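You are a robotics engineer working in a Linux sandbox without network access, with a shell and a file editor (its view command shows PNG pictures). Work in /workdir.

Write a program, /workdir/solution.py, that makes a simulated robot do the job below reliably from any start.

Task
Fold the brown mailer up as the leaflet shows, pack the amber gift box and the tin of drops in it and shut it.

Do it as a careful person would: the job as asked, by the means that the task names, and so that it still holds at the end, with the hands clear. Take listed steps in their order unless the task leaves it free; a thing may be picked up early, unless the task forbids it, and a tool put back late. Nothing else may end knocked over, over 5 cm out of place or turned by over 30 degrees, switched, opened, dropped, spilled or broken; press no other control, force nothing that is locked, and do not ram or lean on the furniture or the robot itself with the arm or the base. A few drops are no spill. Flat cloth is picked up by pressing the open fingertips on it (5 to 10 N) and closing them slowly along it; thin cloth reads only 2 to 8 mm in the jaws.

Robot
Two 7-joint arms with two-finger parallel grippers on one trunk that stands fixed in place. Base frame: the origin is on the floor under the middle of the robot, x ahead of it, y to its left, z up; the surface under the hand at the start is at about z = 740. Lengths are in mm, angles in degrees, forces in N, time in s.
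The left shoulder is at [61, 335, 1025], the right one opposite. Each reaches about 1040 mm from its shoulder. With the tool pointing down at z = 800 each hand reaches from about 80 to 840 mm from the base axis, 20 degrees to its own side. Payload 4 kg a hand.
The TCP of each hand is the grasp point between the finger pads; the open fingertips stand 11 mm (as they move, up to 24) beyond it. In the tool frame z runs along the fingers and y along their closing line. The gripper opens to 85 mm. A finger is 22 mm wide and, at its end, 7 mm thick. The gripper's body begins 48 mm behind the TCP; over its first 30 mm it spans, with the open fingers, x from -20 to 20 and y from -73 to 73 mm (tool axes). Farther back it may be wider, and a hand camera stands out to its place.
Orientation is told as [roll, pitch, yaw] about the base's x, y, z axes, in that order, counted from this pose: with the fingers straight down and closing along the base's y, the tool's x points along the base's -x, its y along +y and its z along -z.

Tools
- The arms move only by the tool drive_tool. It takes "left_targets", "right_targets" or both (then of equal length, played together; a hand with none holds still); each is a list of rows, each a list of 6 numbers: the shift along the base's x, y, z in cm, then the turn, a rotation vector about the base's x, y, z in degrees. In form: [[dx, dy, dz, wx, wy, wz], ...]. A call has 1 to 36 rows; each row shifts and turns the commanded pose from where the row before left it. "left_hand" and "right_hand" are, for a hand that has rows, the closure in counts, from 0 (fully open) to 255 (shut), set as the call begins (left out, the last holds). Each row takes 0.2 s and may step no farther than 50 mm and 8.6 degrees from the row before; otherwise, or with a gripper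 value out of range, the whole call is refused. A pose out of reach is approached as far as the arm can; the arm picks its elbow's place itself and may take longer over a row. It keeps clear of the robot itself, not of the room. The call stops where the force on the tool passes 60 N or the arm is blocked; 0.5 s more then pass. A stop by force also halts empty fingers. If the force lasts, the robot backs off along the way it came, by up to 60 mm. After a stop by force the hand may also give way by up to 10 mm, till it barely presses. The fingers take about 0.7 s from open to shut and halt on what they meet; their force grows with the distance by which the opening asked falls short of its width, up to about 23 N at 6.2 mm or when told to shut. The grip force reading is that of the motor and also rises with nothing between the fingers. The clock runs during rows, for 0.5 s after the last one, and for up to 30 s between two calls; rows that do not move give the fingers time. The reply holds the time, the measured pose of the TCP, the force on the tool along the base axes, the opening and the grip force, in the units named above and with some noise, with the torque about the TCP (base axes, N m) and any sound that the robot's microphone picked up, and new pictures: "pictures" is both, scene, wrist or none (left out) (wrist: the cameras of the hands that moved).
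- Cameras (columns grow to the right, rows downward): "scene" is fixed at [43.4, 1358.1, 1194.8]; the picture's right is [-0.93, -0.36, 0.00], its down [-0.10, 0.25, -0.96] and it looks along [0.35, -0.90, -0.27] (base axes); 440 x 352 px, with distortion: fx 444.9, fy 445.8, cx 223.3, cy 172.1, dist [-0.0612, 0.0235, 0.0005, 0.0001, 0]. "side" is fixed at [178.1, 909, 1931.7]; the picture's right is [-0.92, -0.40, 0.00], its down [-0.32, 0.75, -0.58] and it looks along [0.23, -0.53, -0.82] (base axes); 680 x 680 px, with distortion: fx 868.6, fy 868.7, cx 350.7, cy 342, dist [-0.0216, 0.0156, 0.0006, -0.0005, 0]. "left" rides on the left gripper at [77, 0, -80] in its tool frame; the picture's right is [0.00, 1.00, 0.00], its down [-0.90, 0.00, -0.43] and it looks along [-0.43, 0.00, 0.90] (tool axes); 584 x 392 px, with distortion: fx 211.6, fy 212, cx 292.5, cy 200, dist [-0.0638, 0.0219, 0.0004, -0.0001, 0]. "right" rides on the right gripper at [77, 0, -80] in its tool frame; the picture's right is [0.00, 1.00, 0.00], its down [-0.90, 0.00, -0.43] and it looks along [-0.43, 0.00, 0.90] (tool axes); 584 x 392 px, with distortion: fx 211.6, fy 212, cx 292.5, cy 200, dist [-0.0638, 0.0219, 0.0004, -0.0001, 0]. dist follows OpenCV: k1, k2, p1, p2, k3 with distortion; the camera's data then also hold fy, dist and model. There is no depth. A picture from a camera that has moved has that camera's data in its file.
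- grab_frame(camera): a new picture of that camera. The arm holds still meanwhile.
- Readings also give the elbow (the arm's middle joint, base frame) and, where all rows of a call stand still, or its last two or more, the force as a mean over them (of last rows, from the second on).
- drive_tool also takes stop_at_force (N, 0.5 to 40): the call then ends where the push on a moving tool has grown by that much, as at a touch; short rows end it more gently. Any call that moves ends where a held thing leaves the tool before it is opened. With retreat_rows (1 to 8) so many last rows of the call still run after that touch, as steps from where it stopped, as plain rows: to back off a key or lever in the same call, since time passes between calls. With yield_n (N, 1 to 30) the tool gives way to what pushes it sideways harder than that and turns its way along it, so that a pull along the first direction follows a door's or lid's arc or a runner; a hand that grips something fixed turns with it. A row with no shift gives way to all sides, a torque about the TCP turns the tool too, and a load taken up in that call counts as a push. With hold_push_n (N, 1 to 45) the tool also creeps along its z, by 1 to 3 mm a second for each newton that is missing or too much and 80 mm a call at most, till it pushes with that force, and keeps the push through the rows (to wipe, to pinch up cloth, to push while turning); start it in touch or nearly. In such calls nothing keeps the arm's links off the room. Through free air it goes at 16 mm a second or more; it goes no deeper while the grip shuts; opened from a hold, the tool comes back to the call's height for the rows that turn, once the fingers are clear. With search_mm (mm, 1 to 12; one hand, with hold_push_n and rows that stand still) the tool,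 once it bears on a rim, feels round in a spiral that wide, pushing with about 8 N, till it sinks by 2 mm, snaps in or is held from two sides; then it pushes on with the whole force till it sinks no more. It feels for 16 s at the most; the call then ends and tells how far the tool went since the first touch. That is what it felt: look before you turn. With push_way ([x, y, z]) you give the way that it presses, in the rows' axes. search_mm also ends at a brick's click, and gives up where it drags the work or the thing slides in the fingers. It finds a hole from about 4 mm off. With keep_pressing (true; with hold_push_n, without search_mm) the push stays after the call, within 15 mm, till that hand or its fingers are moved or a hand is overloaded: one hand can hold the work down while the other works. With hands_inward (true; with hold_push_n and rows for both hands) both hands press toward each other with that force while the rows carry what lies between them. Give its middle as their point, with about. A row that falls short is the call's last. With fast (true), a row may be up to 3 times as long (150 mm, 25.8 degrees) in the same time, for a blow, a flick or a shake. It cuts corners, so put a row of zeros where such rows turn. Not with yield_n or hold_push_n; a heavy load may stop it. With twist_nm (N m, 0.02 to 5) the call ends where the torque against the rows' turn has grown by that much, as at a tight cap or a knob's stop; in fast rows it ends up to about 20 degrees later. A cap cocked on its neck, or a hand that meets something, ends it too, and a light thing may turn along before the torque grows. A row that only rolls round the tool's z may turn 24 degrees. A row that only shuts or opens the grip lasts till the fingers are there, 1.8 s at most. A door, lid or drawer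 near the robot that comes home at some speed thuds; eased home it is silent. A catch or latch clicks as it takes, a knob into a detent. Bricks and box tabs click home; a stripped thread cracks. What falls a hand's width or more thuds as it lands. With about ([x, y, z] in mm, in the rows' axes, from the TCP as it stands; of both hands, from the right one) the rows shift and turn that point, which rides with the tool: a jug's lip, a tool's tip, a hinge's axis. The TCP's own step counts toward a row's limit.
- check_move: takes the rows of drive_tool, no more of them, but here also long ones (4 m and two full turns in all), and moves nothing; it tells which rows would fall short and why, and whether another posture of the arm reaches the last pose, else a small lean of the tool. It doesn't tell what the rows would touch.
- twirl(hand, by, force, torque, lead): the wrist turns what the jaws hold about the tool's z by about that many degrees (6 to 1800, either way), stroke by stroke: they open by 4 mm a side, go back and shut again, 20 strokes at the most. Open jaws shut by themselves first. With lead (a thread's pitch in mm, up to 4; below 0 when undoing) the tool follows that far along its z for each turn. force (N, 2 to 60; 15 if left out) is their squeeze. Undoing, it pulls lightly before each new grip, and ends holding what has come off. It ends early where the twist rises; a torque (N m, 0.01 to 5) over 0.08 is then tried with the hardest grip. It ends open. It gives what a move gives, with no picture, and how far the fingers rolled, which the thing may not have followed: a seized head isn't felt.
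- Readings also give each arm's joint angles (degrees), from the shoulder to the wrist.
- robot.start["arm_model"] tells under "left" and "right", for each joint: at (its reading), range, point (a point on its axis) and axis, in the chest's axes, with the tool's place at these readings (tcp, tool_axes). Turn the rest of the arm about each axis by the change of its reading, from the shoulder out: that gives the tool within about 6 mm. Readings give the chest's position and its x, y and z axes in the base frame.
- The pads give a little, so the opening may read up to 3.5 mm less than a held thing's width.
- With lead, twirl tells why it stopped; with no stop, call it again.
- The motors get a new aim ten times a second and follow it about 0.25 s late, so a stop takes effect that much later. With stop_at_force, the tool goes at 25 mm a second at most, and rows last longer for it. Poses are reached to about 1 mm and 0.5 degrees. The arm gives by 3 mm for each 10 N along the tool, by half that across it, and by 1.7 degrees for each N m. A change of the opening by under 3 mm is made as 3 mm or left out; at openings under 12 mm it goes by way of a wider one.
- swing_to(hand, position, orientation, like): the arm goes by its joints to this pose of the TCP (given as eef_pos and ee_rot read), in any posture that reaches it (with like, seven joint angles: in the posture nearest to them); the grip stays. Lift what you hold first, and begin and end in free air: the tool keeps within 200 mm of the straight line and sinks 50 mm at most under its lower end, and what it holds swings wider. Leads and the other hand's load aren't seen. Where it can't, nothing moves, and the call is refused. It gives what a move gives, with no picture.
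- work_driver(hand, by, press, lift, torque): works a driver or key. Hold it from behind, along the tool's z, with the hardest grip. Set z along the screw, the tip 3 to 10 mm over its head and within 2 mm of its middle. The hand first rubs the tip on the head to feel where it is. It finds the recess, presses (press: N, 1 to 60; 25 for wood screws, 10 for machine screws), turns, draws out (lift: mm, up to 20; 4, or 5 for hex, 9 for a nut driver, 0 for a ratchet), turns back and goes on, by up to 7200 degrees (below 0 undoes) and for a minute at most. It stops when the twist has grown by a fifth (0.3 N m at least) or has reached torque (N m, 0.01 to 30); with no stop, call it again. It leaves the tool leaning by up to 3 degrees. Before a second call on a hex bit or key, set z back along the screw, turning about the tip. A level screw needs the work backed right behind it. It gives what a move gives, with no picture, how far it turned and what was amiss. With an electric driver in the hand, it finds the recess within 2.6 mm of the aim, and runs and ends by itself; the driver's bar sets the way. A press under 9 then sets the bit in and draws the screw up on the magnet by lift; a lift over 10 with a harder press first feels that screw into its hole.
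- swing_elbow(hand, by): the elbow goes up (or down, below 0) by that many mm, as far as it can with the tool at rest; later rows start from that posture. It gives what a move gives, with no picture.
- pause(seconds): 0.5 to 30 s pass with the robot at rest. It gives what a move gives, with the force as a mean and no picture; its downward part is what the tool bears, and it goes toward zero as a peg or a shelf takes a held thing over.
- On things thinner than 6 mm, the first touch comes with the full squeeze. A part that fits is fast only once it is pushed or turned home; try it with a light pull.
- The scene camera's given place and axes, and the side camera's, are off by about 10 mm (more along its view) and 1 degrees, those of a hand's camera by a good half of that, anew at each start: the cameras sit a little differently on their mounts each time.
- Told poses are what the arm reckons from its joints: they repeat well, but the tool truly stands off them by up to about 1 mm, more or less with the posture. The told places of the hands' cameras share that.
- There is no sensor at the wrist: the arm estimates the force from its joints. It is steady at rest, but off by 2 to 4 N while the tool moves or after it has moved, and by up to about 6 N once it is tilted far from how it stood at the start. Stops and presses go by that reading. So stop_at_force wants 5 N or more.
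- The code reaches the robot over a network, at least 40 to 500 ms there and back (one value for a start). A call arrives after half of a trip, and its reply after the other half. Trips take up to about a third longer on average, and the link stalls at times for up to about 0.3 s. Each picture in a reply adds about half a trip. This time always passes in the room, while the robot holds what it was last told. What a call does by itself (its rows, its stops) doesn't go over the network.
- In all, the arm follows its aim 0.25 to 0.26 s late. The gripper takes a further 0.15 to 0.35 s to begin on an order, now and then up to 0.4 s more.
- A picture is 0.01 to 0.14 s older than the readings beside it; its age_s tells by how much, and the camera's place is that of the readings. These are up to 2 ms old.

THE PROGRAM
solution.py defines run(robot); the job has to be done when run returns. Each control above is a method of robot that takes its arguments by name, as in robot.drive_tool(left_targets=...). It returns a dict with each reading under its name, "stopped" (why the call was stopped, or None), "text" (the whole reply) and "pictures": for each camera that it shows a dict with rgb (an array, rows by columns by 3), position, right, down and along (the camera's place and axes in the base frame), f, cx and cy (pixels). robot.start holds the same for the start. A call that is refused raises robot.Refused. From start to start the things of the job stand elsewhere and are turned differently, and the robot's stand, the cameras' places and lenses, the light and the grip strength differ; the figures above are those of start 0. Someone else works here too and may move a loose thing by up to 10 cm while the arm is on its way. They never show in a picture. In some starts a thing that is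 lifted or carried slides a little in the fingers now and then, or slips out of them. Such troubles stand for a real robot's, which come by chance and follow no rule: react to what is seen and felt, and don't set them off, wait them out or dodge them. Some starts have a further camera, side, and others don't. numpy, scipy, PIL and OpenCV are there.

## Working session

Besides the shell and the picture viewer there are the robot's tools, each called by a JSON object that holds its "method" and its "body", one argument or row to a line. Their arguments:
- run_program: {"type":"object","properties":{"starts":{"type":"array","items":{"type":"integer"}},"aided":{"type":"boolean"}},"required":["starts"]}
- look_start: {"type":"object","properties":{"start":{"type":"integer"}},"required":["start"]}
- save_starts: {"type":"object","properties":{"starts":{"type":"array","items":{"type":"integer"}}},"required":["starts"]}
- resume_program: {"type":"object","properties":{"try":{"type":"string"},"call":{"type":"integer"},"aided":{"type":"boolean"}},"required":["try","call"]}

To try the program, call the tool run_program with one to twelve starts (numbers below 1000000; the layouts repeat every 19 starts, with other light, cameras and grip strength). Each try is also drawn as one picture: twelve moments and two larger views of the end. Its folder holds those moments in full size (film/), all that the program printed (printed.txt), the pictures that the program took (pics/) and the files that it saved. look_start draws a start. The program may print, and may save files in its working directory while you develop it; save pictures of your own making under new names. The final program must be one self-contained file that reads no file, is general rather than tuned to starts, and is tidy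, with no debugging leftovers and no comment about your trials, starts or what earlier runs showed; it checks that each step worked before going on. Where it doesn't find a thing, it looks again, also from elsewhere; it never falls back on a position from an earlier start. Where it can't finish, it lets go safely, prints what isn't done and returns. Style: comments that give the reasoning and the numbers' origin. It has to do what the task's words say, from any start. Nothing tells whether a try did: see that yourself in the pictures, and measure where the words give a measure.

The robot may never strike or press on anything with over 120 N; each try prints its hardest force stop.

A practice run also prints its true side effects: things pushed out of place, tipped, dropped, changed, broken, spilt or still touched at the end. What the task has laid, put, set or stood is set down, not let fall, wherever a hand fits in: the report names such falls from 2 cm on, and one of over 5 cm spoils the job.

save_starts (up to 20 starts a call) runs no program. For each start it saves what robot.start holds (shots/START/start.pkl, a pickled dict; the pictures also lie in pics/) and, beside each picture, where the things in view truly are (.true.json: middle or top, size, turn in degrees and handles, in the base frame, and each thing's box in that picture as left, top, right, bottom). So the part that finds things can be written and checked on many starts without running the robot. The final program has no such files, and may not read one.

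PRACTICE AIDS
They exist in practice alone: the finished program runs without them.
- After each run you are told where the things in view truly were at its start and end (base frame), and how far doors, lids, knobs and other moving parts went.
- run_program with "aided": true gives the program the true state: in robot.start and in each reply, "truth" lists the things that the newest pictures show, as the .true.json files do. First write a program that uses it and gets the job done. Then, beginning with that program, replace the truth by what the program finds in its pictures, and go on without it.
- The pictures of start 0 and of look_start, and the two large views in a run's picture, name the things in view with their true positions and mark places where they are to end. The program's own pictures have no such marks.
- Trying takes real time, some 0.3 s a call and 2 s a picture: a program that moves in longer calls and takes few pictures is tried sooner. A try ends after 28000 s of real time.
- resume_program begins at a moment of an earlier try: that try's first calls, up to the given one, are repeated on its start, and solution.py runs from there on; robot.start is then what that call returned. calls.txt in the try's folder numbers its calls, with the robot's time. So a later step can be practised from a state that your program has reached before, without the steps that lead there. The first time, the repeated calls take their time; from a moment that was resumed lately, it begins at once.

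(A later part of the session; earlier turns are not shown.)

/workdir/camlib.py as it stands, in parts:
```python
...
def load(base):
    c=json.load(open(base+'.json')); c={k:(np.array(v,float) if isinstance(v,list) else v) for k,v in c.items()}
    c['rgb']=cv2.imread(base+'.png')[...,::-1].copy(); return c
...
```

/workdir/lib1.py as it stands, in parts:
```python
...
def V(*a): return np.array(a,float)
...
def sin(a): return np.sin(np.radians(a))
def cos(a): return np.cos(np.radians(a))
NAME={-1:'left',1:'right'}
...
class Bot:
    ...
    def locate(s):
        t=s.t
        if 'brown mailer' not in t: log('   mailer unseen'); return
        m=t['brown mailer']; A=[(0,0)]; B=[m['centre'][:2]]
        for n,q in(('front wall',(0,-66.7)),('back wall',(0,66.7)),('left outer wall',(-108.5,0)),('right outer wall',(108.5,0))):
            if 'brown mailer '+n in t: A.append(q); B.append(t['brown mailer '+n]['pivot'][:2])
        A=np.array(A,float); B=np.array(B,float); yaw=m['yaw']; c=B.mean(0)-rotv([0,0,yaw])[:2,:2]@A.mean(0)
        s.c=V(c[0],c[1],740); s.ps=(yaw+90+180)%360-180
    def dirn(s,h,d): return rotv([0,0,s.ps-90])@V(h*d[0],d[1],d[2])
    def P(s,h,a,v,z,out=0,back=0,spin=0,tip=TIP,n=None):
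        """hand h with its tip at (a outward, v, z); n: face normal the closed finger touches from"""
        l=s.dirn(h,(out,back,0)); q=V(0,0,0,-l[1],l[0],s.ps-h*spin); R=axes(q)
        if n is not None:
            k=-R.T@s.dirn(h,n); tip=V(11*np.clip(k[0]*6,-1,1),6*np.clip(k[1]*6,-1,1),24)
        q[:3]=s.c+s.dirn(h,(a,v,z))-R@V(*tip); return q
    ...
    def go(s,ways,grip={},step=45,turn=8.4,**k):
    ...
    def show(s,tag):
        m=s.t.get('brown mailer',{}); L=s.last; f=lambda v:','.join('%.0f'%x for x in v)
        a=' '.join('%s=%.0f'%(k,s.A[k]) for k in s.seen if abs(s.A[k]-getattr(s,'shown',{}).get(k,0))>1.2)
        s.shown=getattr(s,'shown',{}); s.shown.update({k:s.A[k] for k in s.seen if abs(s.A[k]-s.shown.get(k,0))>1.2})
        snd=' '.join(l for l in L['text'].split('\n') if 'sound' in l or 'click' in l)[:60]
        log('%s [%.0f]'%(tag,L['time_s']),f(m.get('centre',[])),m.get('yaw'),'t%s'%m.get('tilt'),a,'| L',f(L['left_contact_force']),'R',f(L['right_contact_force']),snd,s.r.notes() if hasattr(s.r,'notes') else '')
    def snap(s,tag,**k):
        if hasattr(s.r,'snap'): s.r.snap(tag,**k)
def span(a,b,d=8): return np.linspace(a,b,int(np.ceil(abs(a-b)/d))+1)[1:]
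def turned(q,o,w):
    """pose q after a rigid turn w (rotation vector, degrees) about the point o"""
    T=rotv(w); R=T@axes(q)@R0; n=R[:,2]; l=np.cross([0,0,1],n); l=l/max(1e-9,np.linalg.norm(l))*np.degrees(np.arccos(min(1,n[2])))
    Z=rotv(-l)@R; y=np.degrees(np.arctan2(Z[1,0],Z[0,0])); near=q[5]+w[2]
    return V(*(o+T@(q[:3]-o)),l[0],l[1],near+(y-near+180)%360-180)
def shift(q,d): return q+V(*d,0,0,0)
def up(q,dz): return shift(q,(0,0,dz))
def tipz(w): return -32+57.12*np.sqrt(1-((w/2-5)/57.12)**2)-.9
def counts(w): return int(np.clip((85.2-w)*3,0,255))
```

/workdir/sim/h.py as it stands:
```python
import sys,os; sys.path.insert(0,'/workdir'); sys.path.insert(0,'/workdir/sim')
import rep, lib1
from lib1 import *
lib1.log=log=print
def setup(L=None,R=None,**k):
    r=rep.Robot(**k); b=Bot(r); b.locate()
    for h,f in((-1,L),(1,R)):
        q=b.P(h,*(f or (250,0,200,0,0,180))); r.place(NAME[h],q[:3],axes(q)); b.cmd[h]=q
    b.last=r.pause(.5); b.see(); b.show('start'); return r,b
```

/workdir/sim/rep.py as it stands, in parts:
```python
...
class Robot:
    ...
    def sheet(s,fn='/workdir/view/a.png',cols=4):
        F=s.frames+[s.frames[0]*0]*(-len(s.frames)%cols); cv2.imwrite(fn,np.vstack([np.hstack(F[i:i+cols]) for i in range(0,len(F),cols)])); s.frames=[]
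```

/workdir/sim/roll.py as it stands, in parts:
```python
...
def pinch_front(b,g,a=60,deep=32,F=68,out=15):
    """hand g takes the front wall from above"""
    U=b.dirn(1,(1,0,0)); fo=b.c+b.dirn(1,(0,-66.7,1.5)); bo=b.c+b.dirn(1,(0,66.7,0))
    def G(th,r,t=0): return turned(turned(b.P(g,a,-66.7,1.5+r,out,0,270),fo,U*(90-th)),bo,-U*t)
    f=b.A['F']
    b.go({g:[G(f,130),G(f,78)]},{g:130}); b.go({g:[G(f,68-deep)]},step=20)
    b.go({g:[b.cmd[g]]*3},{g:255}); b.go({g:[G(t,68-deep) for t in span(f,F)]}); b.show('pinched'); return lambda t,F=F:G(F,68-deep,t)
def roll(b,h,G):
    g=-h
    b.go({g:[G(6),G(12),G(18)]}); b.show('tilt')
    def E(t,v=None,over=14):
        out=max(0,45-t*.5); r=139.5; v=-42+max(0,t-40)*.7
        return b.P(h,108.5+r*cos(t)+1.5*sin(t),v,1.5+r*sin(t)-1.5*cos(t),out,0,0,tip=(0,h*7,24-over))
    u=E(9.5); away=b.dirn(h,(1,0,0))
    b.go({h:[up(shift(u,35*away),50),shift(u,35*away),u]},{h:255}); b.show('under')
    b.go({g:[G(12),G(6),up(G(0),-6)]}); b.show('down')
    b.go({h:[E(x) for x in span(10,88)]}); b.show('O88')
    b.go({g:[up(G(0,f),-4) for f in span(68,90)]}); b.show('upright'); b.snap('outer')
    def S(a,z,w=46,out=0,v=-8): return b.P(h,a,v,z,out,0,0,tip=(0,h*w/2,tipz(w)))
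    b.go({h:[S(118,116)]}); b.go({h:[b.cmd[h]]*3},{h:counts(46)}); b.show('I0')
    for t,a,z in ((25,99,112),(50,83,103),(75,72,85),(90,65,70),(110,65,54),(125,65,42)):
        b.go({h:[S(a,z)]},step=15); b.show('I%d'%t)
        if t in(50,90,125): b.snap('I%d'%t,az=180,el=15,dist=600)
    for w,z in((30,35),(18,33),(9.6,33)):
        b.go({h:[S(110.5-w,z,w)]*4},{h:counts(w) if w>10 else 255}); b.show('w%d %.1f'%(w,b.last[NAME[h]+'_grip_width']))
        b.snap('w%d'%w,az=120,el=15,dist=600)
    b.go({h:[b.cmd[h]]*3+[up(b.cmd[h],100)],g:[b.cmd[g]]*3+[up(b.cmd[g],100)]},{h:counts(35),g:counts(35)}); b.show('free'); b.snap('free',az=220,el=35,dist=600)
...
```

View /workdir/view/a.png

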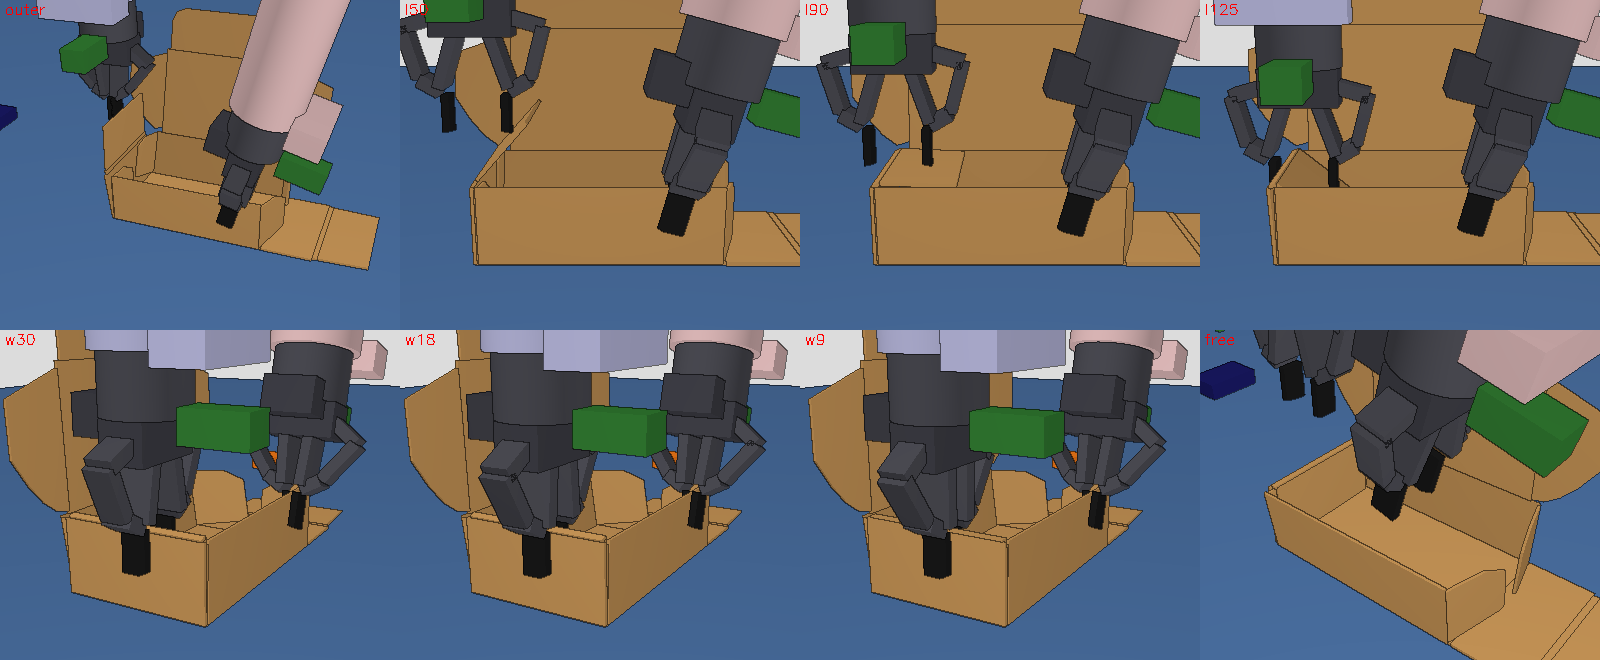

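```bash
cd /workdir; cat > st1.py <<'E'
def hold(b,g,a=20,v=0,out=15,spin=270,deep=12,high=90,also={}):
    H=lambda z:b.P(g,a,v,z,out,0,spin,n=(0,0,1))
    b.go({g:[H(high),H(12)],**also},{g:255}); b.go({g:[H(3-deep)]},step=10); return H
def drag(b,target):
    for k in range(3):
        b.locate(); d=target-b.c[:2]
        if np.linalg.norm(d)<15 and abs(b.ps)<3: break
        D=lambda z:{h:[b.P(h,212,0,z,0,0,270)] for h in NAME}
        b.go(D(60),{-1:255,1:255},fast=True); b.go(D(12)); b.go(D(-1),step=8)
        c,ps=b.c.copy(),b.ps; w={h:[] for h in NAME}; n=int(max(np.linalg.norm(d),abs(ps)*3.7)/20)+1
        over=1+8/max(np.linalg.norm(d),abs(ps)*3.7)
        for i in range(1,n+1):
            b.c=c+V(*d,0)*i/n*over; b.ps=ps*(1-i/n*over)
            for h in NAME: w[h]+=D(-1)[h]
        b.go(w); b.go(D(40)); b.show('drag')
def raise_lid(b):
    h=-1
    def E(th,d,dz=-1):
        r=180-d*.95
        return b.P(h,132-d*.32,66.7+r*cos(th),r*sin(th)+dz,0,0,19,tip=(11,0,24))
    H=hold(b,1,-10,0,also={h:[E(0,-7,60),E(0,-7,20)]})
    for k in range(4):
        b.go({h:[E(0,-7)]},step=15); b.go({h:[E(0,6)]})
        b.go({h:[E(4,6),E(10,7),E(18,8),E(26,8),E(34,8),E(42,8)]}); b.show('lift')
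        b.go({h:[E(34,7),E(26,6),E(20,4),E(16,0),E(14,-10),E(0,-7,30)]}); b.show('rel')
        if b.A.get('B',0)+.6*b.A.get('lid',0)>3.5: return True
def lidpush(b,th,a=66,r=215,out=50):
    cs,sn=cos(th),sin(th); o=1.5+11*sn+(30*cs if cs>0 else -5.4*cs)
    return b.P(-1,a,66.7+r*cs+o*sn,max(6,1.5+r*sn-o*cs),out,0,0)
def back_first(b):
    h=-1
    b.go({h:[b.P(h,125,285,50,50,0,0),lidpush(b,0,110)]}); b.go({h:[lidpush(b,0)]},step=15); b.show('under')
    b.locate()
    b.go({h:[lidpush(b,t) for t in span(0,80)]}); b.show('B80')
    b.go({h:[lidpush(b,t) for t in span(80,30,13)]+[lidpush(b,28,130)]}); b.show('B rest'); b.locate()
def front(b):
    h,g=-1,1; B=b.A['B']
    def K(t,dz=0): return b.P(g,40,66.7+48*cos(t),1.5+48*sin(t)+1.5+dz,15,0,270,n=(0,0,1))
    def E(t,a=45):
        back=min(10,-45+t*.5); over=14
        return b.P(h,a,-66.7-68.6*cos(t)-1.5*sin(t),1.5+68.6*sin(t)-1.5*cos(t),12,back,270,tip=(0,-h*7,24-over)) if t<=100 else \
               b.P(h,a,-66.7-54*cos(t)-1.5*sin(t),1.5+54*sin(t)-1.5*cos(t),12,back,270,tip=(0,-h*7,24))
    u=E(21); fw=b.dirn(h,(0,-1,0))
    b.go({g:[b.P(g,20,0,60,15,0,270),K(B,25)],h:[b.P(h,200,150,200,20,0,100),b.P(h,150,-120,200,15,-20,230),up(shift(u,45*fw),130)]},fast=True)
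    b.go({g:[K(t) for t in span(B,0)]+[K(0,-3)]}); b.show('seesaw'); b.snap('seesaw',az=110)
    b.go({h:[shift(u,45*fw),u]}); b.show('under'); b.snap('under',az=110)
    b.go({g:[K(t) for t in span(0,B)]+[K(B,20)]}); b.show('rest')
    hold(b,g,35,5,20,high=45); b.show('held'); b.snap('held',az=110)
    for t0,t in((21,50),(50,90),(90,125),(125,140),(140,150),(150,95)):
        b.go({h:[E(x) for x in span(t0,t)]}); b.show('F%d'%t)
        if t==140: b.snap('F140',az=110)
    b.go({h:[E(x) for x in span(95,65,15)]+[up(shift(E(65),15*fw),60)]}); b.show('F rest')
def back_deep(b):
    h,g=-1,1; B=b.A['B']
    b.go({g:[b.P(g,35,5,90,20,0,270),b.P(g,200,0,90,20,0,270)],h:[b.P(h,150,-100,200,15,-10,200),b.P(h,200,150,200,30,0,60),lidpush(b,B-8,150)]},fast=True); b.locate()
    hold(b,g,200,0,20,high=30,deep=12,also={h:[lidpush(b,B-8,150),lidpush(b,B-8)]})
    o=lambda t:50-max(0,t-90)*.6
    for t0,t in((B-8,90),(90,125),(125,143),(143,100)):
        b.go({h:[lidpush(b,x,out=o(x)) for x in span(t0,t)]}); b.show('B%d'%t)
        if t==143: b.snap('B143',az=110)
    b.go({h:[lidpush(b,x) for x in span(100,65,12)]+[lidpush(b,62,190)]}); b.show('B rest')
def ear(b,h,e,ends=(135,)):
    """e=-1 front ear, +1 back ear"""
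    W=b.A['F' if e<0 else 'B']; w=V(0,e*cos(W),sin(W)); n=V(0,-e*sin(W),cos(W)); o=V(105.5,e*66.7,1.5); U=V(1,0,0)
    def E(t,l=47,r=24):
        m=sin(t)*U-cos(t)*n; p=o+r*w+l*(cos(t)*U+sin(t)*n)+1.5*m
        out,back=(np.interp(t,[0,90],[15,5]),np.interp(t,[0,110],[-22,0])) if e<0 else (np.interp(t,[45,135],[35,15]),np.interp(t,[20,120],[20,-12]))
        return b.P(h,*p,out,back,270,n=m)
    s=E(-14); b.go({h:[up(s,70) if e<0 else shift(up(s,40),b.dirn(h,(50,0,0))),s]}); t0=-14
    for t in ends:
        b.go({h:[E(x) for x in span(t0,t,15)]}); b.show('ear%d'%t); t0=t
    b.snap('ear',az=140 if h<0 else 220)
    b.go({h:[E(x) for x in span(t0,60,25)]+[shift(up(E(60),50),b.dirn(h,(50,0,0)))]}); b.show('ear rest')
def ears(b,h,ends):
    g=-h
    b.go({h:[up(b.cmd[h],80),b.P(h,230,0,130,20,0,270)],g:[up(b.cmd[g],80),b.P(g,100,0,130,15,0,270)]},fast=True); b.locate()
    hold(b,g,35,-5,15)
    for e in(-1,1): ear(b,h,e,ends)
def pinch_front(b,g,a=60,deep=32,F=68,out=15):
    """hand g takes the front wall from above"""
    U=b.dirn(1,(1,0,0)); fo=b.c+b.dirn(1,(0,-66.7,1.5)); bo=b.c+b.dirn(1,(0,66.7,0))
    def G(th,r,t=0): return turned(turned(b.P(g,a,-66.7,1.5+r,out,0,270),fo,U*(90-th)),bo,-U*t)
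    f=b.A['F']
    b.go({g:[G(f,130),G(f,78)]},{g:130}); b.go({g:[G(f,68-deep)]},step=20)
    b.go({g:[b.cmd[g]]*3},{g:255}); b.go({g:[G(t,68-deep) for t in span(f,F)]+[G(F,68-deep)]}); b.show('pinched %.1f'%b.last[NAME[g]+'_grip_width']); return lambda t,F=F:G(F,68-deep,t)
def side(b,h,F):
    g=-h; away=b.dirn(h,(1,0,0))
    b.go({h:[up(b.cmd[h],90),b.P(h,290,-40,130,30,0,20)],g:[up(b.cmd[g],90),b.P(g,90,-60,150,15,-10,270)]},fast=True); b.locate()
    G=pinch_front(b,g,F=F)
    b.go({g:[G(6),G(12),G(18)]}); b.show('tilt')
    def E(t,v=None,over=14):
        out=max(0,45-t*.5); r=139.5; v=-42+max(0,t-40)*.7
        return b.P(h,108.5+r*cos(t)+1.5*sin(t),v,1.5+r*sin(t)-1.5*cos(t),out,0,0,tip=(0,h*7,24-over))
    u=E(9.5)
    b.go({h:[up(shift(u,35*away),50),shift(u,35*away),u]},{h:255}); b.show('under')
    b.go({g:[G(12),G(6),up(G(0),-6)]}); b.show('down')
    for t0,t in((10,35),(35,60),(60,88)): b.go({h:[E(x) for x in span(t0,t)]}); b.show('O%d'%t)
    b.go({g:[up(G(0,f),-4) for f in span(F,90)]}); b.show('upright')
    def S(a,z,w=46,out=0,v=-8): return b.P(h,a,v,z,out,0,0,tip=(0,h*w/2,tipz(w)))
    b.go({h:[S(118,116)]}); b.go({h:[b.cmd[h]]*3},{h:counts(46)}); b.show('I0')
    for t,a,z in ((25,99,112),(50,83,103),(75,72,85),(90,65,70),(110,65,54),(125,65,42)):
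        b.go({h:[S(a,z)]},step=15); b.show('I%d'%t)
    for w,z in((30,35),(18,33),(9.6,33)):
        b.go({h:[S(110.5-w,z,w)]*4},{h:counts(w) if w>10 else 255}); b.show('w%d %.1f'%(w,b.last[NAME[h]+'_grip_width']))
    b.go({h:[b.cmd[h]]*3,g:[b.cmd[g]]*3},{h:counts(25),g:counts(25)}); b.show('open')
    b.go({h:[up(b.cmd[h],100)],g:[up(b.cmd[g],100)]}); b.show('free'); b.snap('free',az=220,el=35,dist=600)
E
cd sim; cat > a1.py <<'E'
from h import *
exec(open('/workdir/st1.py').read())
r,b=setup(pose=(420,0,-90),angles={'B':(7,28),'lid':(5,20)},L=(200,200,100,0,0,0),R=(100,0,100,0,0,270))
hold(b,1,-10,0); back_first(b); front(b); back_deep(b)
for h in(-1,1): ears(b,h,(60,100,150))
side(b,-1,68); side(b,1,84)
r.sheet()
E
python3 a1.py | sed 's/F~[RL]:pad.:[0-9]* \?//g; s/[RL]:pad.~base:[0-9]* \?//g' | cut -c1-230
```

```text
start [1] 420,-0,742 -90.0 t1 B=8 lid=4 | L 0,0,0 R 0,-0,0  
   STOP force over 60 N
under [6] 420,0,741 -90.0 t0  | L 3,29,52 R -0,-1,34  L:padp~table:52
   STOP force over 60 N
B80 [7] 420,0,741 -90.0 t0  | L 3,30,53 R -0,-1,34  L:padp~table:53 
B rest [10] 419,-0,741 -90.2 t0 B=19 | L 0,0,-0 R -1,-1,34  L:padp~Lw:11 L:knucklep~Lw:5
seesaw [15] 423,-0,764 -90.2 t19  | L -0,-0,-0 R -0,-0,10  B~R:padm:5 B~R:padp:5
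   STOP force over 60 N
under [16] 423,-0,764 -90.2 t19  | L 2,1,61 R -0,-0,10  B~R:padp:5 B~R:padm:5 L:padm~table:61 !! REACH left 4mm 3deg q=[ -67.  -43. -134.  145.    8.  -15. -175.] ; REACH left 5mm 1deg q=[ -73.  -51. -142.  145.   -0.  -24. -175.]
rest [17] 423,-0,764 -90.2 t19  | L 2,1,61 R -0,0,0  L:padm~table:61
held [19] 418,-0,741 -90.2 t0  | L 2,1,61 R -0,-3,33  L:padm~table:61 
   STOP force over 60 N
F50 [20] 418,-0,741 -90.2 t0  | L 1,1,61 R -0,-3,33  L:padm~table:61 !! REACH left 8mm 1deg q=[ -73.  -53. -140.  145.    1.  -26. -175.]
   STOP force over 60 N
F90 [20] 418,-0,741 -90.2 t0  | L -0,1,60 R -0,-3,33  L:padm~table:60 
F125 [23] 418,0,741 -90.2 t0  | L 0,0,-0 R 0,-2,33  L:padm~table:44 !! REACH left 16mm 6deg q=[-125.  -34. -163.  139.   43.  -16. -175.] ; REACH left 55mm 17deg q=[-140.  -40. -163.  138.   58.  -27. -175.]
F140 [23] 418,0,741 -90.2 t0  | L 0,0,-0 R 0,-1,33  !! REACH left 54mm 17deg q=[-141.  -41. -163.  137.   58.  -27. -175.] ; REACH left 54mm 17deg q=[-141.  -42. -163.  136.   59.  -27. -175.]
F150 [24] 418,0,741 -90.2 t0  | L 0,0,-0 R 0,-1,33  !! REACH left 53mm 17deg q=[-141.  -42. -163.  136.   59.  -28. -175.] ; REACH left 53mm 17deg q=[-141.  -43. -163.  135.   59.  -28. -175.]
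F95 [26] 418,0,741 -90.2 t0  | L -0,-0,0 R 0,-1,33  !! REACH left 54mm 17deg q=[-141.  -42. -163.  136.   59.  -28. -175.] ; REACH left 36mm 12deg q=[-132.  -35. -163.  140.   50.  -21. -175.]
F rest [28] 418,0,741 -90.2 t0  | L 0,-0,0 R 0,-1,33  !! REACH left 15mm 6deg q=[-126.  -32. -163.  139.   43.  -15. -175.]
   STOP force over 60 N
   STOP force over 60 N
   STOP force over 60 N
B90 [35] 418,1,742 -90.2 t0  | L -30,11,50 R 0,-3,33  L:padp~table:55 R:padp~Ri:17 R:padm~Ri:17 !! REACH left 19mm 6deg q=[-175.  -54. -163.   69.  -47.   74.  175.] ; REACH left 83mm 16deg q=[-175.  -85. -175.   11.  -40.   91.  
B125 [37] 381,-1,742 -80.1 t0 B=101 lid=11 | L 2,0,1 R -2,0,32  L:padp~table:42 R:padp~Ri:18 R:padm~Ri:19 L:padm~Lw:20 RBe~Ro:3 L:padm~lid:2 L:padp~Lw:4 R:side~Rw:1 !! REACH left 100mm 17deg q=[-175.  -84. -164.   11.  -54.  100. 
B143 [38] 380,-1,742 -79.9 t0 B=124 Lw=2 | L 1,-1,1 R -1,0,32  L:padp~Lw:2 R:padp~Ri:16 R:padm~Ri:17 LBe~base:1 RBe~base:1 LBe~Lo:0 RBe~Ro:0 !! REACH left 265mm 22deg q=[-157.  -72. -114.   11.  -88.  117.  175.] ; REACH left 280m
B100 [40] 379,-2,742 -79.6 t0 B=79 lid=7 Lw=-0 | L 0,0,0 R -1,0,32  L:padp~Lw:2 R:padp~Ri:16 R:padm~Ri:17 L:padm~tuck:1 !! REACH left 267mm 24deg q=[-155.  -72. -121.   11.  -78.  117.  175.] ; REACH left 191mm 19deg q=[-170.  -72
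B rest [42] 379,-2,742 -79.5 t0 B=63 lid=5 | L 0,0,-0 R -0,0,32  R:padp~Ri:16 R:padm~Ri:16 L:padm~tuck:0 !! REACH left 150mm 21deg q=[-174.  -74. -133.   11.  -95.  117.  175.] ; REACH left 118mm 21deg q=[-175.  -85.  -44.   11. -
   STOP force over 60 N
   STOP force over 60 N
ear60 [50] 380,-2,741 -79.6 t0  | L 3,3,61 R 1,-2,34  L:padm~table:48 L:padm~LFe:36 !! REACH left 136mm 23deg q=[-175.  -82.  -39.   11. -175.  117.  175.] ; REACH left 332mm 63deg q=[-156.  -93.  -99.   11.  -91.  117.  -83.]
   STOP force over 60 N
ear100 [51] 380,-2,741 -79.6 t0  | L 3,3,60 R 1,-2,34  L:padm~table:50 L:padm~LFe:14 !! REACH left 326mm 56deg q=[-154.  -90. -109.   11.  -79.  116.  -83.]
ear150 [53] 380,-2,741 -79.6 t0  | L 0,-0,0 R 1,-1,34  L:padm~table:25 L:padm~LFe:21 !! REACH left 319mm 55deg q=[-153.  -91.  -98.   11.  -90.  117.  -83.] ; REACH left 286mm 53deg q=[-146.  -88. -108.   11.  -77.  116.  -83.]
ear rest [54] 380,-2,741 -79.6 t0  | L 0,0,-0 R 0,-1,34  !! REACH left 298mm 52deg q=[-146.  -88.  -97.   11.  -88.  117.  -83.] ; REACH left 397mm 47deg q=[-157.  -80. -108.   11.  -73.  117.  -83.]
ear60 [58] 380,-2,741 -79.6 t0 B=68 | L 0,0,-0 R 0,-1,34  L:padp~table:90 L:padp~LBe:0 !! REACH left 375mm 40deg q=[-162.  -82.  -97.   11.  -89.  117.  -83.] ; REACH left 230mm 35deg q=[-174.  -91. -126.   11.  -83.  117.  -90.]
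ear100 [59] 380,-2,741 -79.9 t0 B=93 LBe=5 | L 1,11,-4 R 1,-2,34  L:padp~LBe:3 L:knucklep~Lw:4 L:driverp~Lw:10 !! REACH left 239mm 38deg q=[-170.  -90. -113.   11.  -93.  117.  -90.] ; REACH left 242mm 45deg q=[-163.  -87. -109.  
ear150 [60] 386,-12,741 -85.0 t0 B=69 LBe=102 Lw=56 | L -1,22,4 R 5,-15,36  R:wrist~tuck:1 L:knucklep~Lw:8 L:driverp~Lw:29 L:padp~LBe:25 R:vision~Rw:1 L:couplerp~Lw:3 !! REACH left 245mm 47deg q=[-161.  -85. -119.   11.  -76.  114
ear rest [62] 386,-11,741 -85.0 t0 B=64 LBe=54 Lw=30 | L -0,0,-0 R 3,-10,35  L:couplerp~Lw:3 L:padp~LBe:9 !! REACH left 240mm 48deg q=[-158.  -84. -117.   11.  -74.  113.  -90.] ; REACH left 279mm 28deg q=[-175.  -86. -112.   11. 
   STOP force over 60 N
ear60 [69] 386,-11,741 -84.9 t0  | L -0,1,60 R 0,0,0  R:padp~RFe:55 !! REACH left 301mm 23deg q=[-175.  -75. -123.   11.  -82.  117.  -90.] ; REACH right 33mm 6deg q=[-21.  64. -86. 137. -96. -64. -21.]
ear100 [70] 386,-11,741 -84.9 t0  | L -0,1,60 R -0,0,0  
ear150 [71] 386,-11,741 -84.9 t0  | L -0,0,60 R -0,0,0  
ear rest [73] 386,-11,741 -84.9 t0  | L -0,0,60 R 0,-0,-0  
ear60 [76] 382,-3,741 -83.5 t0 B=66 RBe=51 | L -4,7,61 R 1,-1,-1  R:padp~RBe:48
ear100 [77] 382,-3,741 -83.5 t0 B=70 RBe=90 | L -3,5,61 R 1,-2,0  R:padp~RBe:2
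ear150 [79] 383,-3,741 -83.4 t0 B=57 RBe=135 | L -2,4,61 R -2,-7,7  R:padp~RBe:2 R:padm~RBe:10
ear rest [81] 383,-4,741 -83.4 t0 B=64 RBe=73 | L -1,2,60 R -0,-0,-0  R:padm~RBe:2 R:padp~RBe:0
   STOP force over 60 N
   STOP force over 60 N
   STOP force over 60 N
pinched -1.6 [89] 383,-4,741 -83.4 t0  | L -0,0,0 R -16,-14,55  R:couplerp~table:57 !! REACH left 205mm 28deg q=[-136.  -78.  -88.   11.  -95.  117. -127.] ; REACH right 64mm 14deg q=[  91.  103.  -46.  138. -102. -117. -150.]
tilt [92] 383,-4,741 -83.4 t0  | L -0,0,0 R 0,0,0  R:couplerp~table:97 !! REACH right 18mm 3deg q=[  96.  100.  -36.  139.  -95. -117. -149.] ; REACH right 25mm 5deg q=[  3.  76. -86. 139. -74. -83. -49.]
   STOP force over 60 N
under [93] 383,-4,741 -83.4 t0  | L -3,32,51 R 0,-0,0  L:padp~table:51 !! REACH left 337mm 40deg q=[-175.  -78. -175.   11.  -11.  116.  160.] ; REACH left 348mm 48deg q=[-175.  -78. -175.   11.   -9.  116.  171.]
down [94] 383,-4,741 -83.4 t0  | L -3,31,51 R 2,-0,22  L:padp~table:51 !! REACH right 17mm 3deg q=[  3.  76. -86. 142. -71. -85. -52.] ; REACH right 31mm 6deg q=[  12.   87.  -86.  142.  -65. -102.  -57.]
   STOP force over 60 N
O35 [95] 383,-4,741 -83.4 t0  | L -3,32,50 R 1,-0,22  L:padp~table:50 !! REACH left 341mm 45deg q=[-175.  -78. -175.   11.  -10.  116.  171.]
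O60 [97] 383,-4,741 -83.4 t0  | L 0,-0,0 R 0,-0,22  !! REACH left 342mm 45deg q=[-175.  -78. -175.   11.   -8.  116.  171.] ; REACH left 293mm 32deg q=[-165.  -78. -164.   11.  -29.  116.  171.]
O88 [98] 383,-4,741 -83.4 t0  | L 0,-0,0 R 0,-0,23  !! REACH left 277mm 33deg q=[-162.  -78. -171.   11.  -19.  116.  171.] ; REACH left 275mm 23deg q=[-147.  -75.  -90.   11.  -84.  117.  171.]
upright [99] 386,-2,741 -82.7 t0  | L 0,-0,-0 R -4,-0,12  !! REACH right 15mm 3deg q=[  2.  82. -86. 142. -68. -88. -51.]
I0 [101] 386,-2,741 -82.7 t0  | L -0,0,0 R -1,-0,12  !! REACH left 275mm 23deg q=[-149.  -76. -102.   11.  -72.  117.  171.]
I25 [102] 386,-2,741 -82.7 t0  | L 0,-0,0 R -1,-0,12  !! REACH left 275mm 23deg q=[-147.  -77.  -90.   11.  -84.  117.  171.] ; REACH left 262mm 25deg q=[-147.  -77. -102.   11.  -73.  117.  171.]
I50 [103] 386,-2,741 -82.7 t0  | L 0,-0,0 R -0,-0,12  !! REACH left 262mm 25deg q=[-146.  -78.  -90.   11.  -84.  117.  171.] ; REACH left 249mm 27deg q=[-145.  -78. -102.   11.  -73.  117.  171.]
I75 [103] 386,-2,741 -82.6 t0  | L 0,-0,0 R -0,-0,12  !! REACH left 249mm 27deg q=[-144.  -79.  -90.   11.  -85.  117.  171.] ; REACH left 236mm 29deg q=[-144.  -80. -102.   11.  -74.  117.  171.]
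I90 [104] 386,-2,741 -82.6 t0  | L 0,-0,0 R -0,-0,12  !! REACH left 237mm 29deg q=[-144.  -81.  -90.   11.  -86.  117.  171.] ; REACH left 226mm 30deg q=[-144.  -81. -102.   11.  -75.  117.  171.]
I110 [105] 386,-2,741 -82.6 t0  | L -0,0,0 R -0,-0,12  !! REACH left 229mm 30deg q=[-143.  -83.  -90.   11.  -86.  117.  171.] ; REACH left 220mm 32deg q=[-144.  -83. -102.   11.  -75.  117.  171.]
I125 [106] 386,-2,741 -82.6 t0  | L -0,0,0 R -0,0,12  !! REACH left 220mm 32deg q=[-143.  -85.  -90.   11.  -87.  117.  171.]
w30 30.2 [107] 386,-2,741 -82.6 t0  | L -0,0,-0 R -0,-0,12  !! REACH left 217mm 33deg q=[-144.  -85. -102.   11.  -76.  117.  171.]
w18 18.2 [109] 386,-2,741 -82.6 t0  | L -0,0,-0 R 0,-0,12  !! REACH left 224mm 32deg q=[-145.  -86.  -90.   11.  -87.  117.  171.]
w9 -1.6 [110] 386,-2,741 -82.6 t0  | L -0,0,-0 R 0,-0,12  !! REACH left 222mm 32deg q=[-145.  -86. -102.   11.  -76.  117.  171.]
open [111] 379,-4,741 -84.0 t0  | L 0,-0,-0 R 3,0,15  
free [112] 379,-4,741 -84.0 t0  | L 0,-0,-0 R 0,0,0   !! REACH left 239mm 29deg q=[-145.  -83.  -90.   11.  -86.  117.  171.] ; REACH left 266mm 23deg q=[-145.  -75.  -90.   11.  -83.  117.  171.]
   STOP force over 60 N
   STOP force over 60 N
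   STOP force over 60 N
   STOP force over 60 N
pinched -1.6 [119] 379,-4,741 -84.0 t0  | L -15,11,57 R -0,0,-0  L:couplerm~table:61 !! REACH left 278mm 20deg q=[-144.  -62.  -97.   11.  -72.  117.  171.] ; REACH left 504mm 52deg q=[ -88.  -57. -154.   11.   23.  115.  175.]
   STOP force over 60 N
tilt [120] 379,-4,741 -84.0 t0  | L -15,11,57 R 0,-0,-0  L:couplerm~table:57 !! REACH left 483mm 45deg q=[ -90.  -57. -166.   11.   30.  115.  174.]
   STOP force over 60 N
under [122] 379,-4,741 -84.0 t0  | L -14,10,57 R 0,-9,61  L:couplerm~table:57 R:padm~table:61 !! REACH right 183mm 26deg q=[  -5.   95. -158.  145. -136. -117.  175.] ; REACH right 247mm 34deg q=[   7.   95. -158.  145. -143. -117
down [125] 392,-5,741 -85.6 t0  | L 2,0,19 R 0,-9,60  L:couplerm~table:55 R:padm~table:61 !! REACH left 481mm 46deg q=[ -89.  -57. -154.   11.   19.  115.  175.] ; REACH left 420mm 59deg q=[-139.  -57. -175.   11.   15.  115.  175
   STOP force over 60 N
O35 [125] 392,-5,741 -85.6 t0  | L 2,0,19 R 0,-10,60  R:padm~table:60 !! REACH right 228mm 36deg q=[   8.   95. -158.  145. -139. -117.  175.]
O60 [127] 392,-5,741 -85.5 t0  | L 1,0,19 R 0,0,0  R:padm~table:35 !! REACH right 227mm 31deg q=[   8.   95. -158.  145. -143. -117.  175.] ; REACH right 200mm 23deg q=[  11.   95. -164.  145. -143. -117.  175.]
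O88 [128] 392,-5,741 -85.5 t0  | L 0,0,19 R 0,0,0  !! REACH right 195mm 24deg q=[  12.   95. -157.  145. -137. -117.  175.] ; REACH right 168mm 23deg q=[  20.   83. -132.  145. -124. -117.  175.]
upright [129] 392,-5,741 -85.5 t0  | L -2,-0,14 R 0,0,-0  !! REACH left 404mm 57deg q=[-140.  -57. -175.   11.    7.  115.  175.]
I0 [131] 392,-5,741 -85.6 t0  | L -1,-0,14 R 0,0,0  !! REACH right 170mm 23deg q=[  19.   83. -133.  145. -126. -117.  175.]
I25 [132] 392,-5,741 -85.6 t0  | L -0,-0,14 R -0,0,-0  !! REACH right 166mm 23deg q=[  20.   83. -131.  145. -124. -117.  175.] ; REACH right 164mm 24deg q=[  20.   85. -128.  145. -120. -117.  175.]
I50 [133] 392,-5,741 -85.6 t0  | L -0,-0,14 R -0,0,0  !! REACH right 161mm 25deg q=[  21.   86. -126.  145. -117. -117.  175.] ; REACH right 158mm 26deg q=[  21.   86. -123.  145. -115. -117.  175.]
I75 [133] 392,-5,741 -85.6 t0  | L -0,-0,14 R -0,0,0  !! REACH right 155mm 27deg q=[  21.   87. -120.  145. -112. -117.  175.] ; REACH right 151mm 27deg q=[  22.   88. -118.  145. -108. -117.  175.]
I90 [134] 392,-5,741 -85.6 t0  | L -0,-0,14 R -0,0,0  !! REACH right 148mm 28deg q=[  22.   88. -115.  145. -106. -117.  175.] ; REACH right 145mm 29deg q=[  22.   89. -113.  145. -103. -117.  175.]
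I110 [135] 392,-5,741 -85.6 t0  | L -0,-0,14 R 0,0,0  !! REACH right 142mm 29deg q=[  22.   90. -111.  145. -101. -117.  175.] ; REACH right 139mm 30deg q=[  22.   90. -109.  145.  -99. -117.  175.]
I125 [136] 392,-5,741 -85.6 t0  | L -0,-0,14 R 0,0,0  !! REACH right 135mm 31deg q=[  22.   91. -105.  145.  -96. -117.  175.]
w30 30.2 [137] 392,-5,741 -85.6 t0  | L -0,-0,14 R 0,-0,-0  !! REACH right 133mm 32deg q=[  22.   92. -105.  145.  -95. -117.  175.]
w18 18.2 [139] 392,-5,741 -85.6 t0  | L -0,0,14 R 0,-0,-0  !! REACH right 132mm 32deg q=[  21.   92. -105.  145.  -95. -117.  175.]
w9 -1.6 [140] 392,-5,741 -85.6 t0  | L -0,0,14 R 0,-0,0  !! REACH right 132mm 32deg q=[  21.   92. -105.  145.  -96. -117.  175.]
open [141] 385,-5,741 -84.8 t0  | L 4,1,17 R -0,-0,-0  
free [142] 385,-5,741 -84.8 t0  | L 0,-0,0 R -0,-0,-0   !! REACH left 379mm 57deg q=[-139.  -57. -164.   11.   -3.  115.  175.] ; REACH right 166mm 24deg q=[  21.   83. -130.  145. -122. -117.  175.]
```

View /workdir/view/a.png

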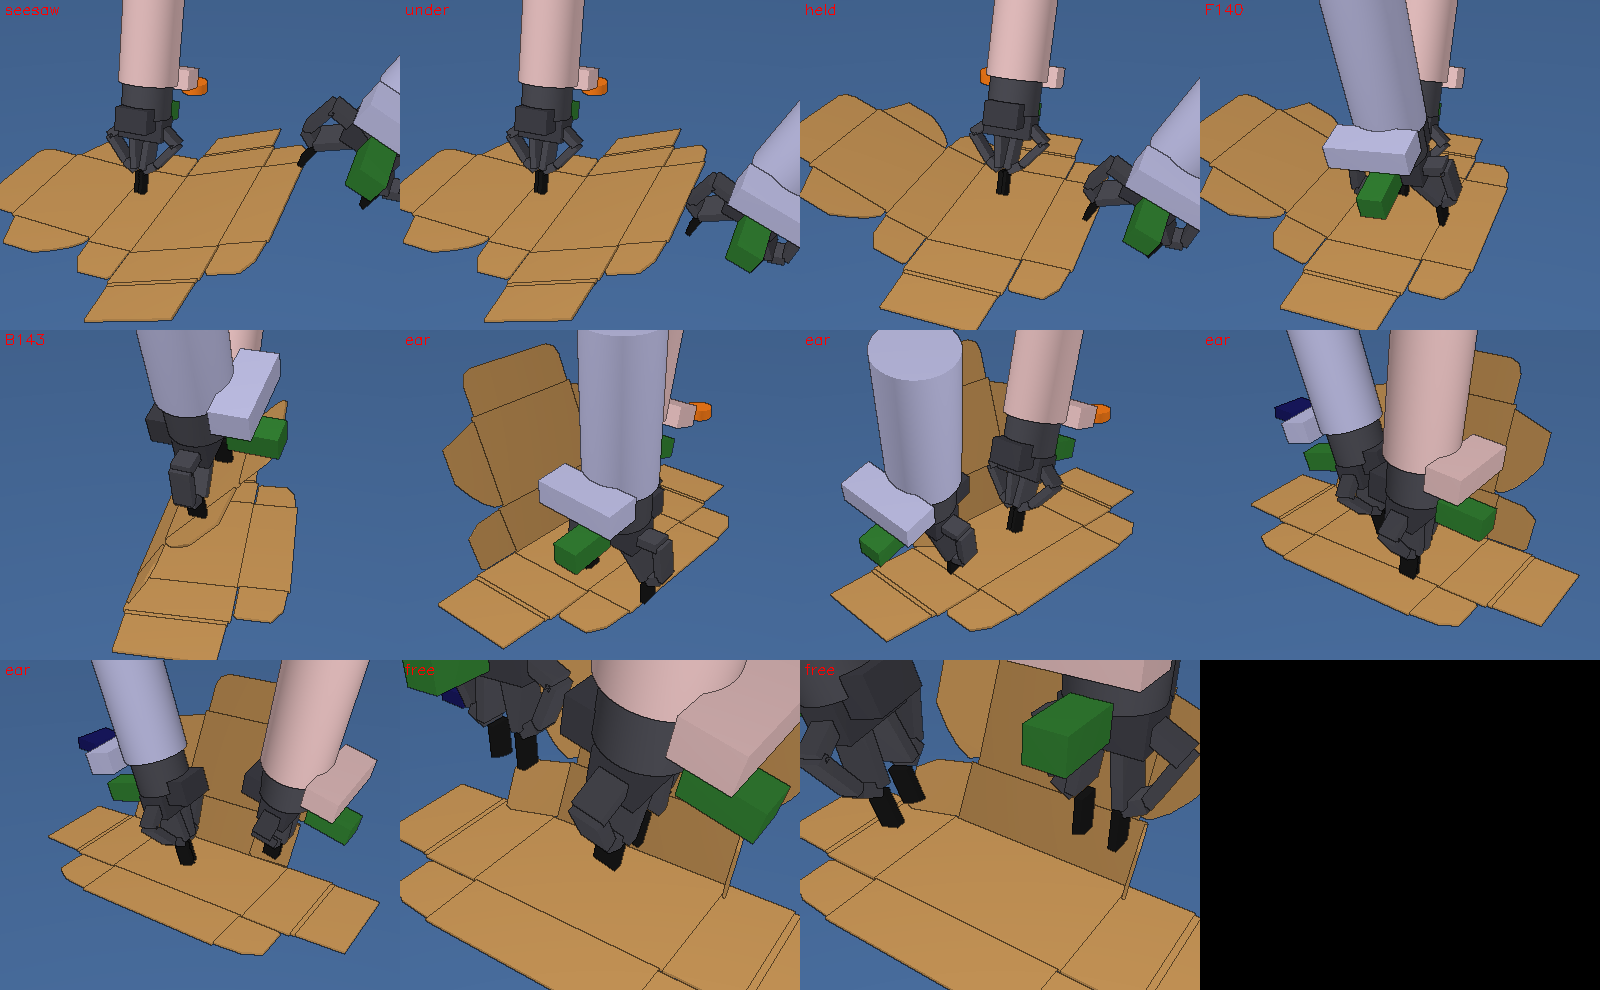

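```bash
cd /workdir/sim; cat > ik.py <<'E'
"""Offset-free shoulder-elbow-wrist model of the arm: joint angles for a tool pose and an elbow swivel."""
import numpy as np
def unit(v): return v/np.linalg.norm(v,axis=-1,keepdims=True)
def sang(a,b,ax): return np.degrees(np.arctan2((np.cross(a,b)*ax).sum(-1),(a*b).sum(-1)))
def joints(h,p,R,sw):
    """h=-1 left; sw>0 turns the elbow outward; returns j2,j3,j4,j5,j6,j7 (j7=0: camera away from the forearm)"""
    S=np.array([61,-h*335,1025.]); W=p-309.6*R[:,2]; d=np.linalg.norm(W-S); n=(W-S)/d; dd=np.clip(d,107,734.9)
    a=(420.8**2-314.3**2+dd*dd)/2/dd; r=np.sqrt(420.8**2-a*a); e1=unit(np.array([0,0,1])-n*n[2]); e2=np.cross(n,e1)*h
    s=np.radians(np.atleast_1d(sw))[:,None]; E=S+a*n+r*(np.cos(s)*e1+np.sin(s)*e2); u=unit(E-S); f=unit(W-E); t=R[:,2]
    a2=unit(np.cross([0,0,1],u)); a4=unit(np.cross(u,f)); a6=unit(np.cross(f,t))
    ang=lambda a,b:np.degrees(np.arccos(np.clip((a*b).sum(-1),-1,1)))
    j7=sang(np.cross(t,a6)*-1,R[:,0]+0*f,t)
    return np.stack([ang(u,np.array([0,0,1])),sang(a2,a4,u),ang(u,f),sang(a4,a6,f),ang(f,t),j7],-1),d,E
if __name__=='__main__':
    import pickle
    R=np.diag([-1.,1,-1])
    for s in (0,5,8):
        st=pickle.load(open('/workdir/shots/%d/start.pkl'%s,'rb'))
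        for h,n in((-1,'left'),(1,'right')):
            sw=np.arange(-90,90,1.); J,d,E=joints(h,np.array(st[n+'_eef_pos']),R,sw); i=np.linalg.norm(E-st[n+'_elbow'],axis=1).argmin()
            print(n,sw[i],J[i].round(),np.round(st[n+'_joint angles']))
E
python3 ik.py
```

```text
left -26.0 [ 27.  50.  77. -21.  85.  43.] [   6.   27.   52.   78.  -21.   85. -136.]
right 2.0 [24.  4. 87. -2. 69. 49.] [ 45.  24.  -2.  87.   1.  69. 132.]
left 19.0 [ 28. -36.  86.  17.  71. -33.] [ -5.  29. -34.  85.  17.  71. 148.]
right 41.0 [ 40.  63.  83. -36.  79.  34.] [-29.  42. -62.  81.  37.  79. 147.]
left 25.0 [ 28. -50.  92.  22.  71. -35.] [-19.  29. -48.  90.  22.  71. 146.]
right 22.0 [ 34.  37.  78. -20.  75.  40.] [  3.  34. -35.  77.  20.  75. 142.]
```

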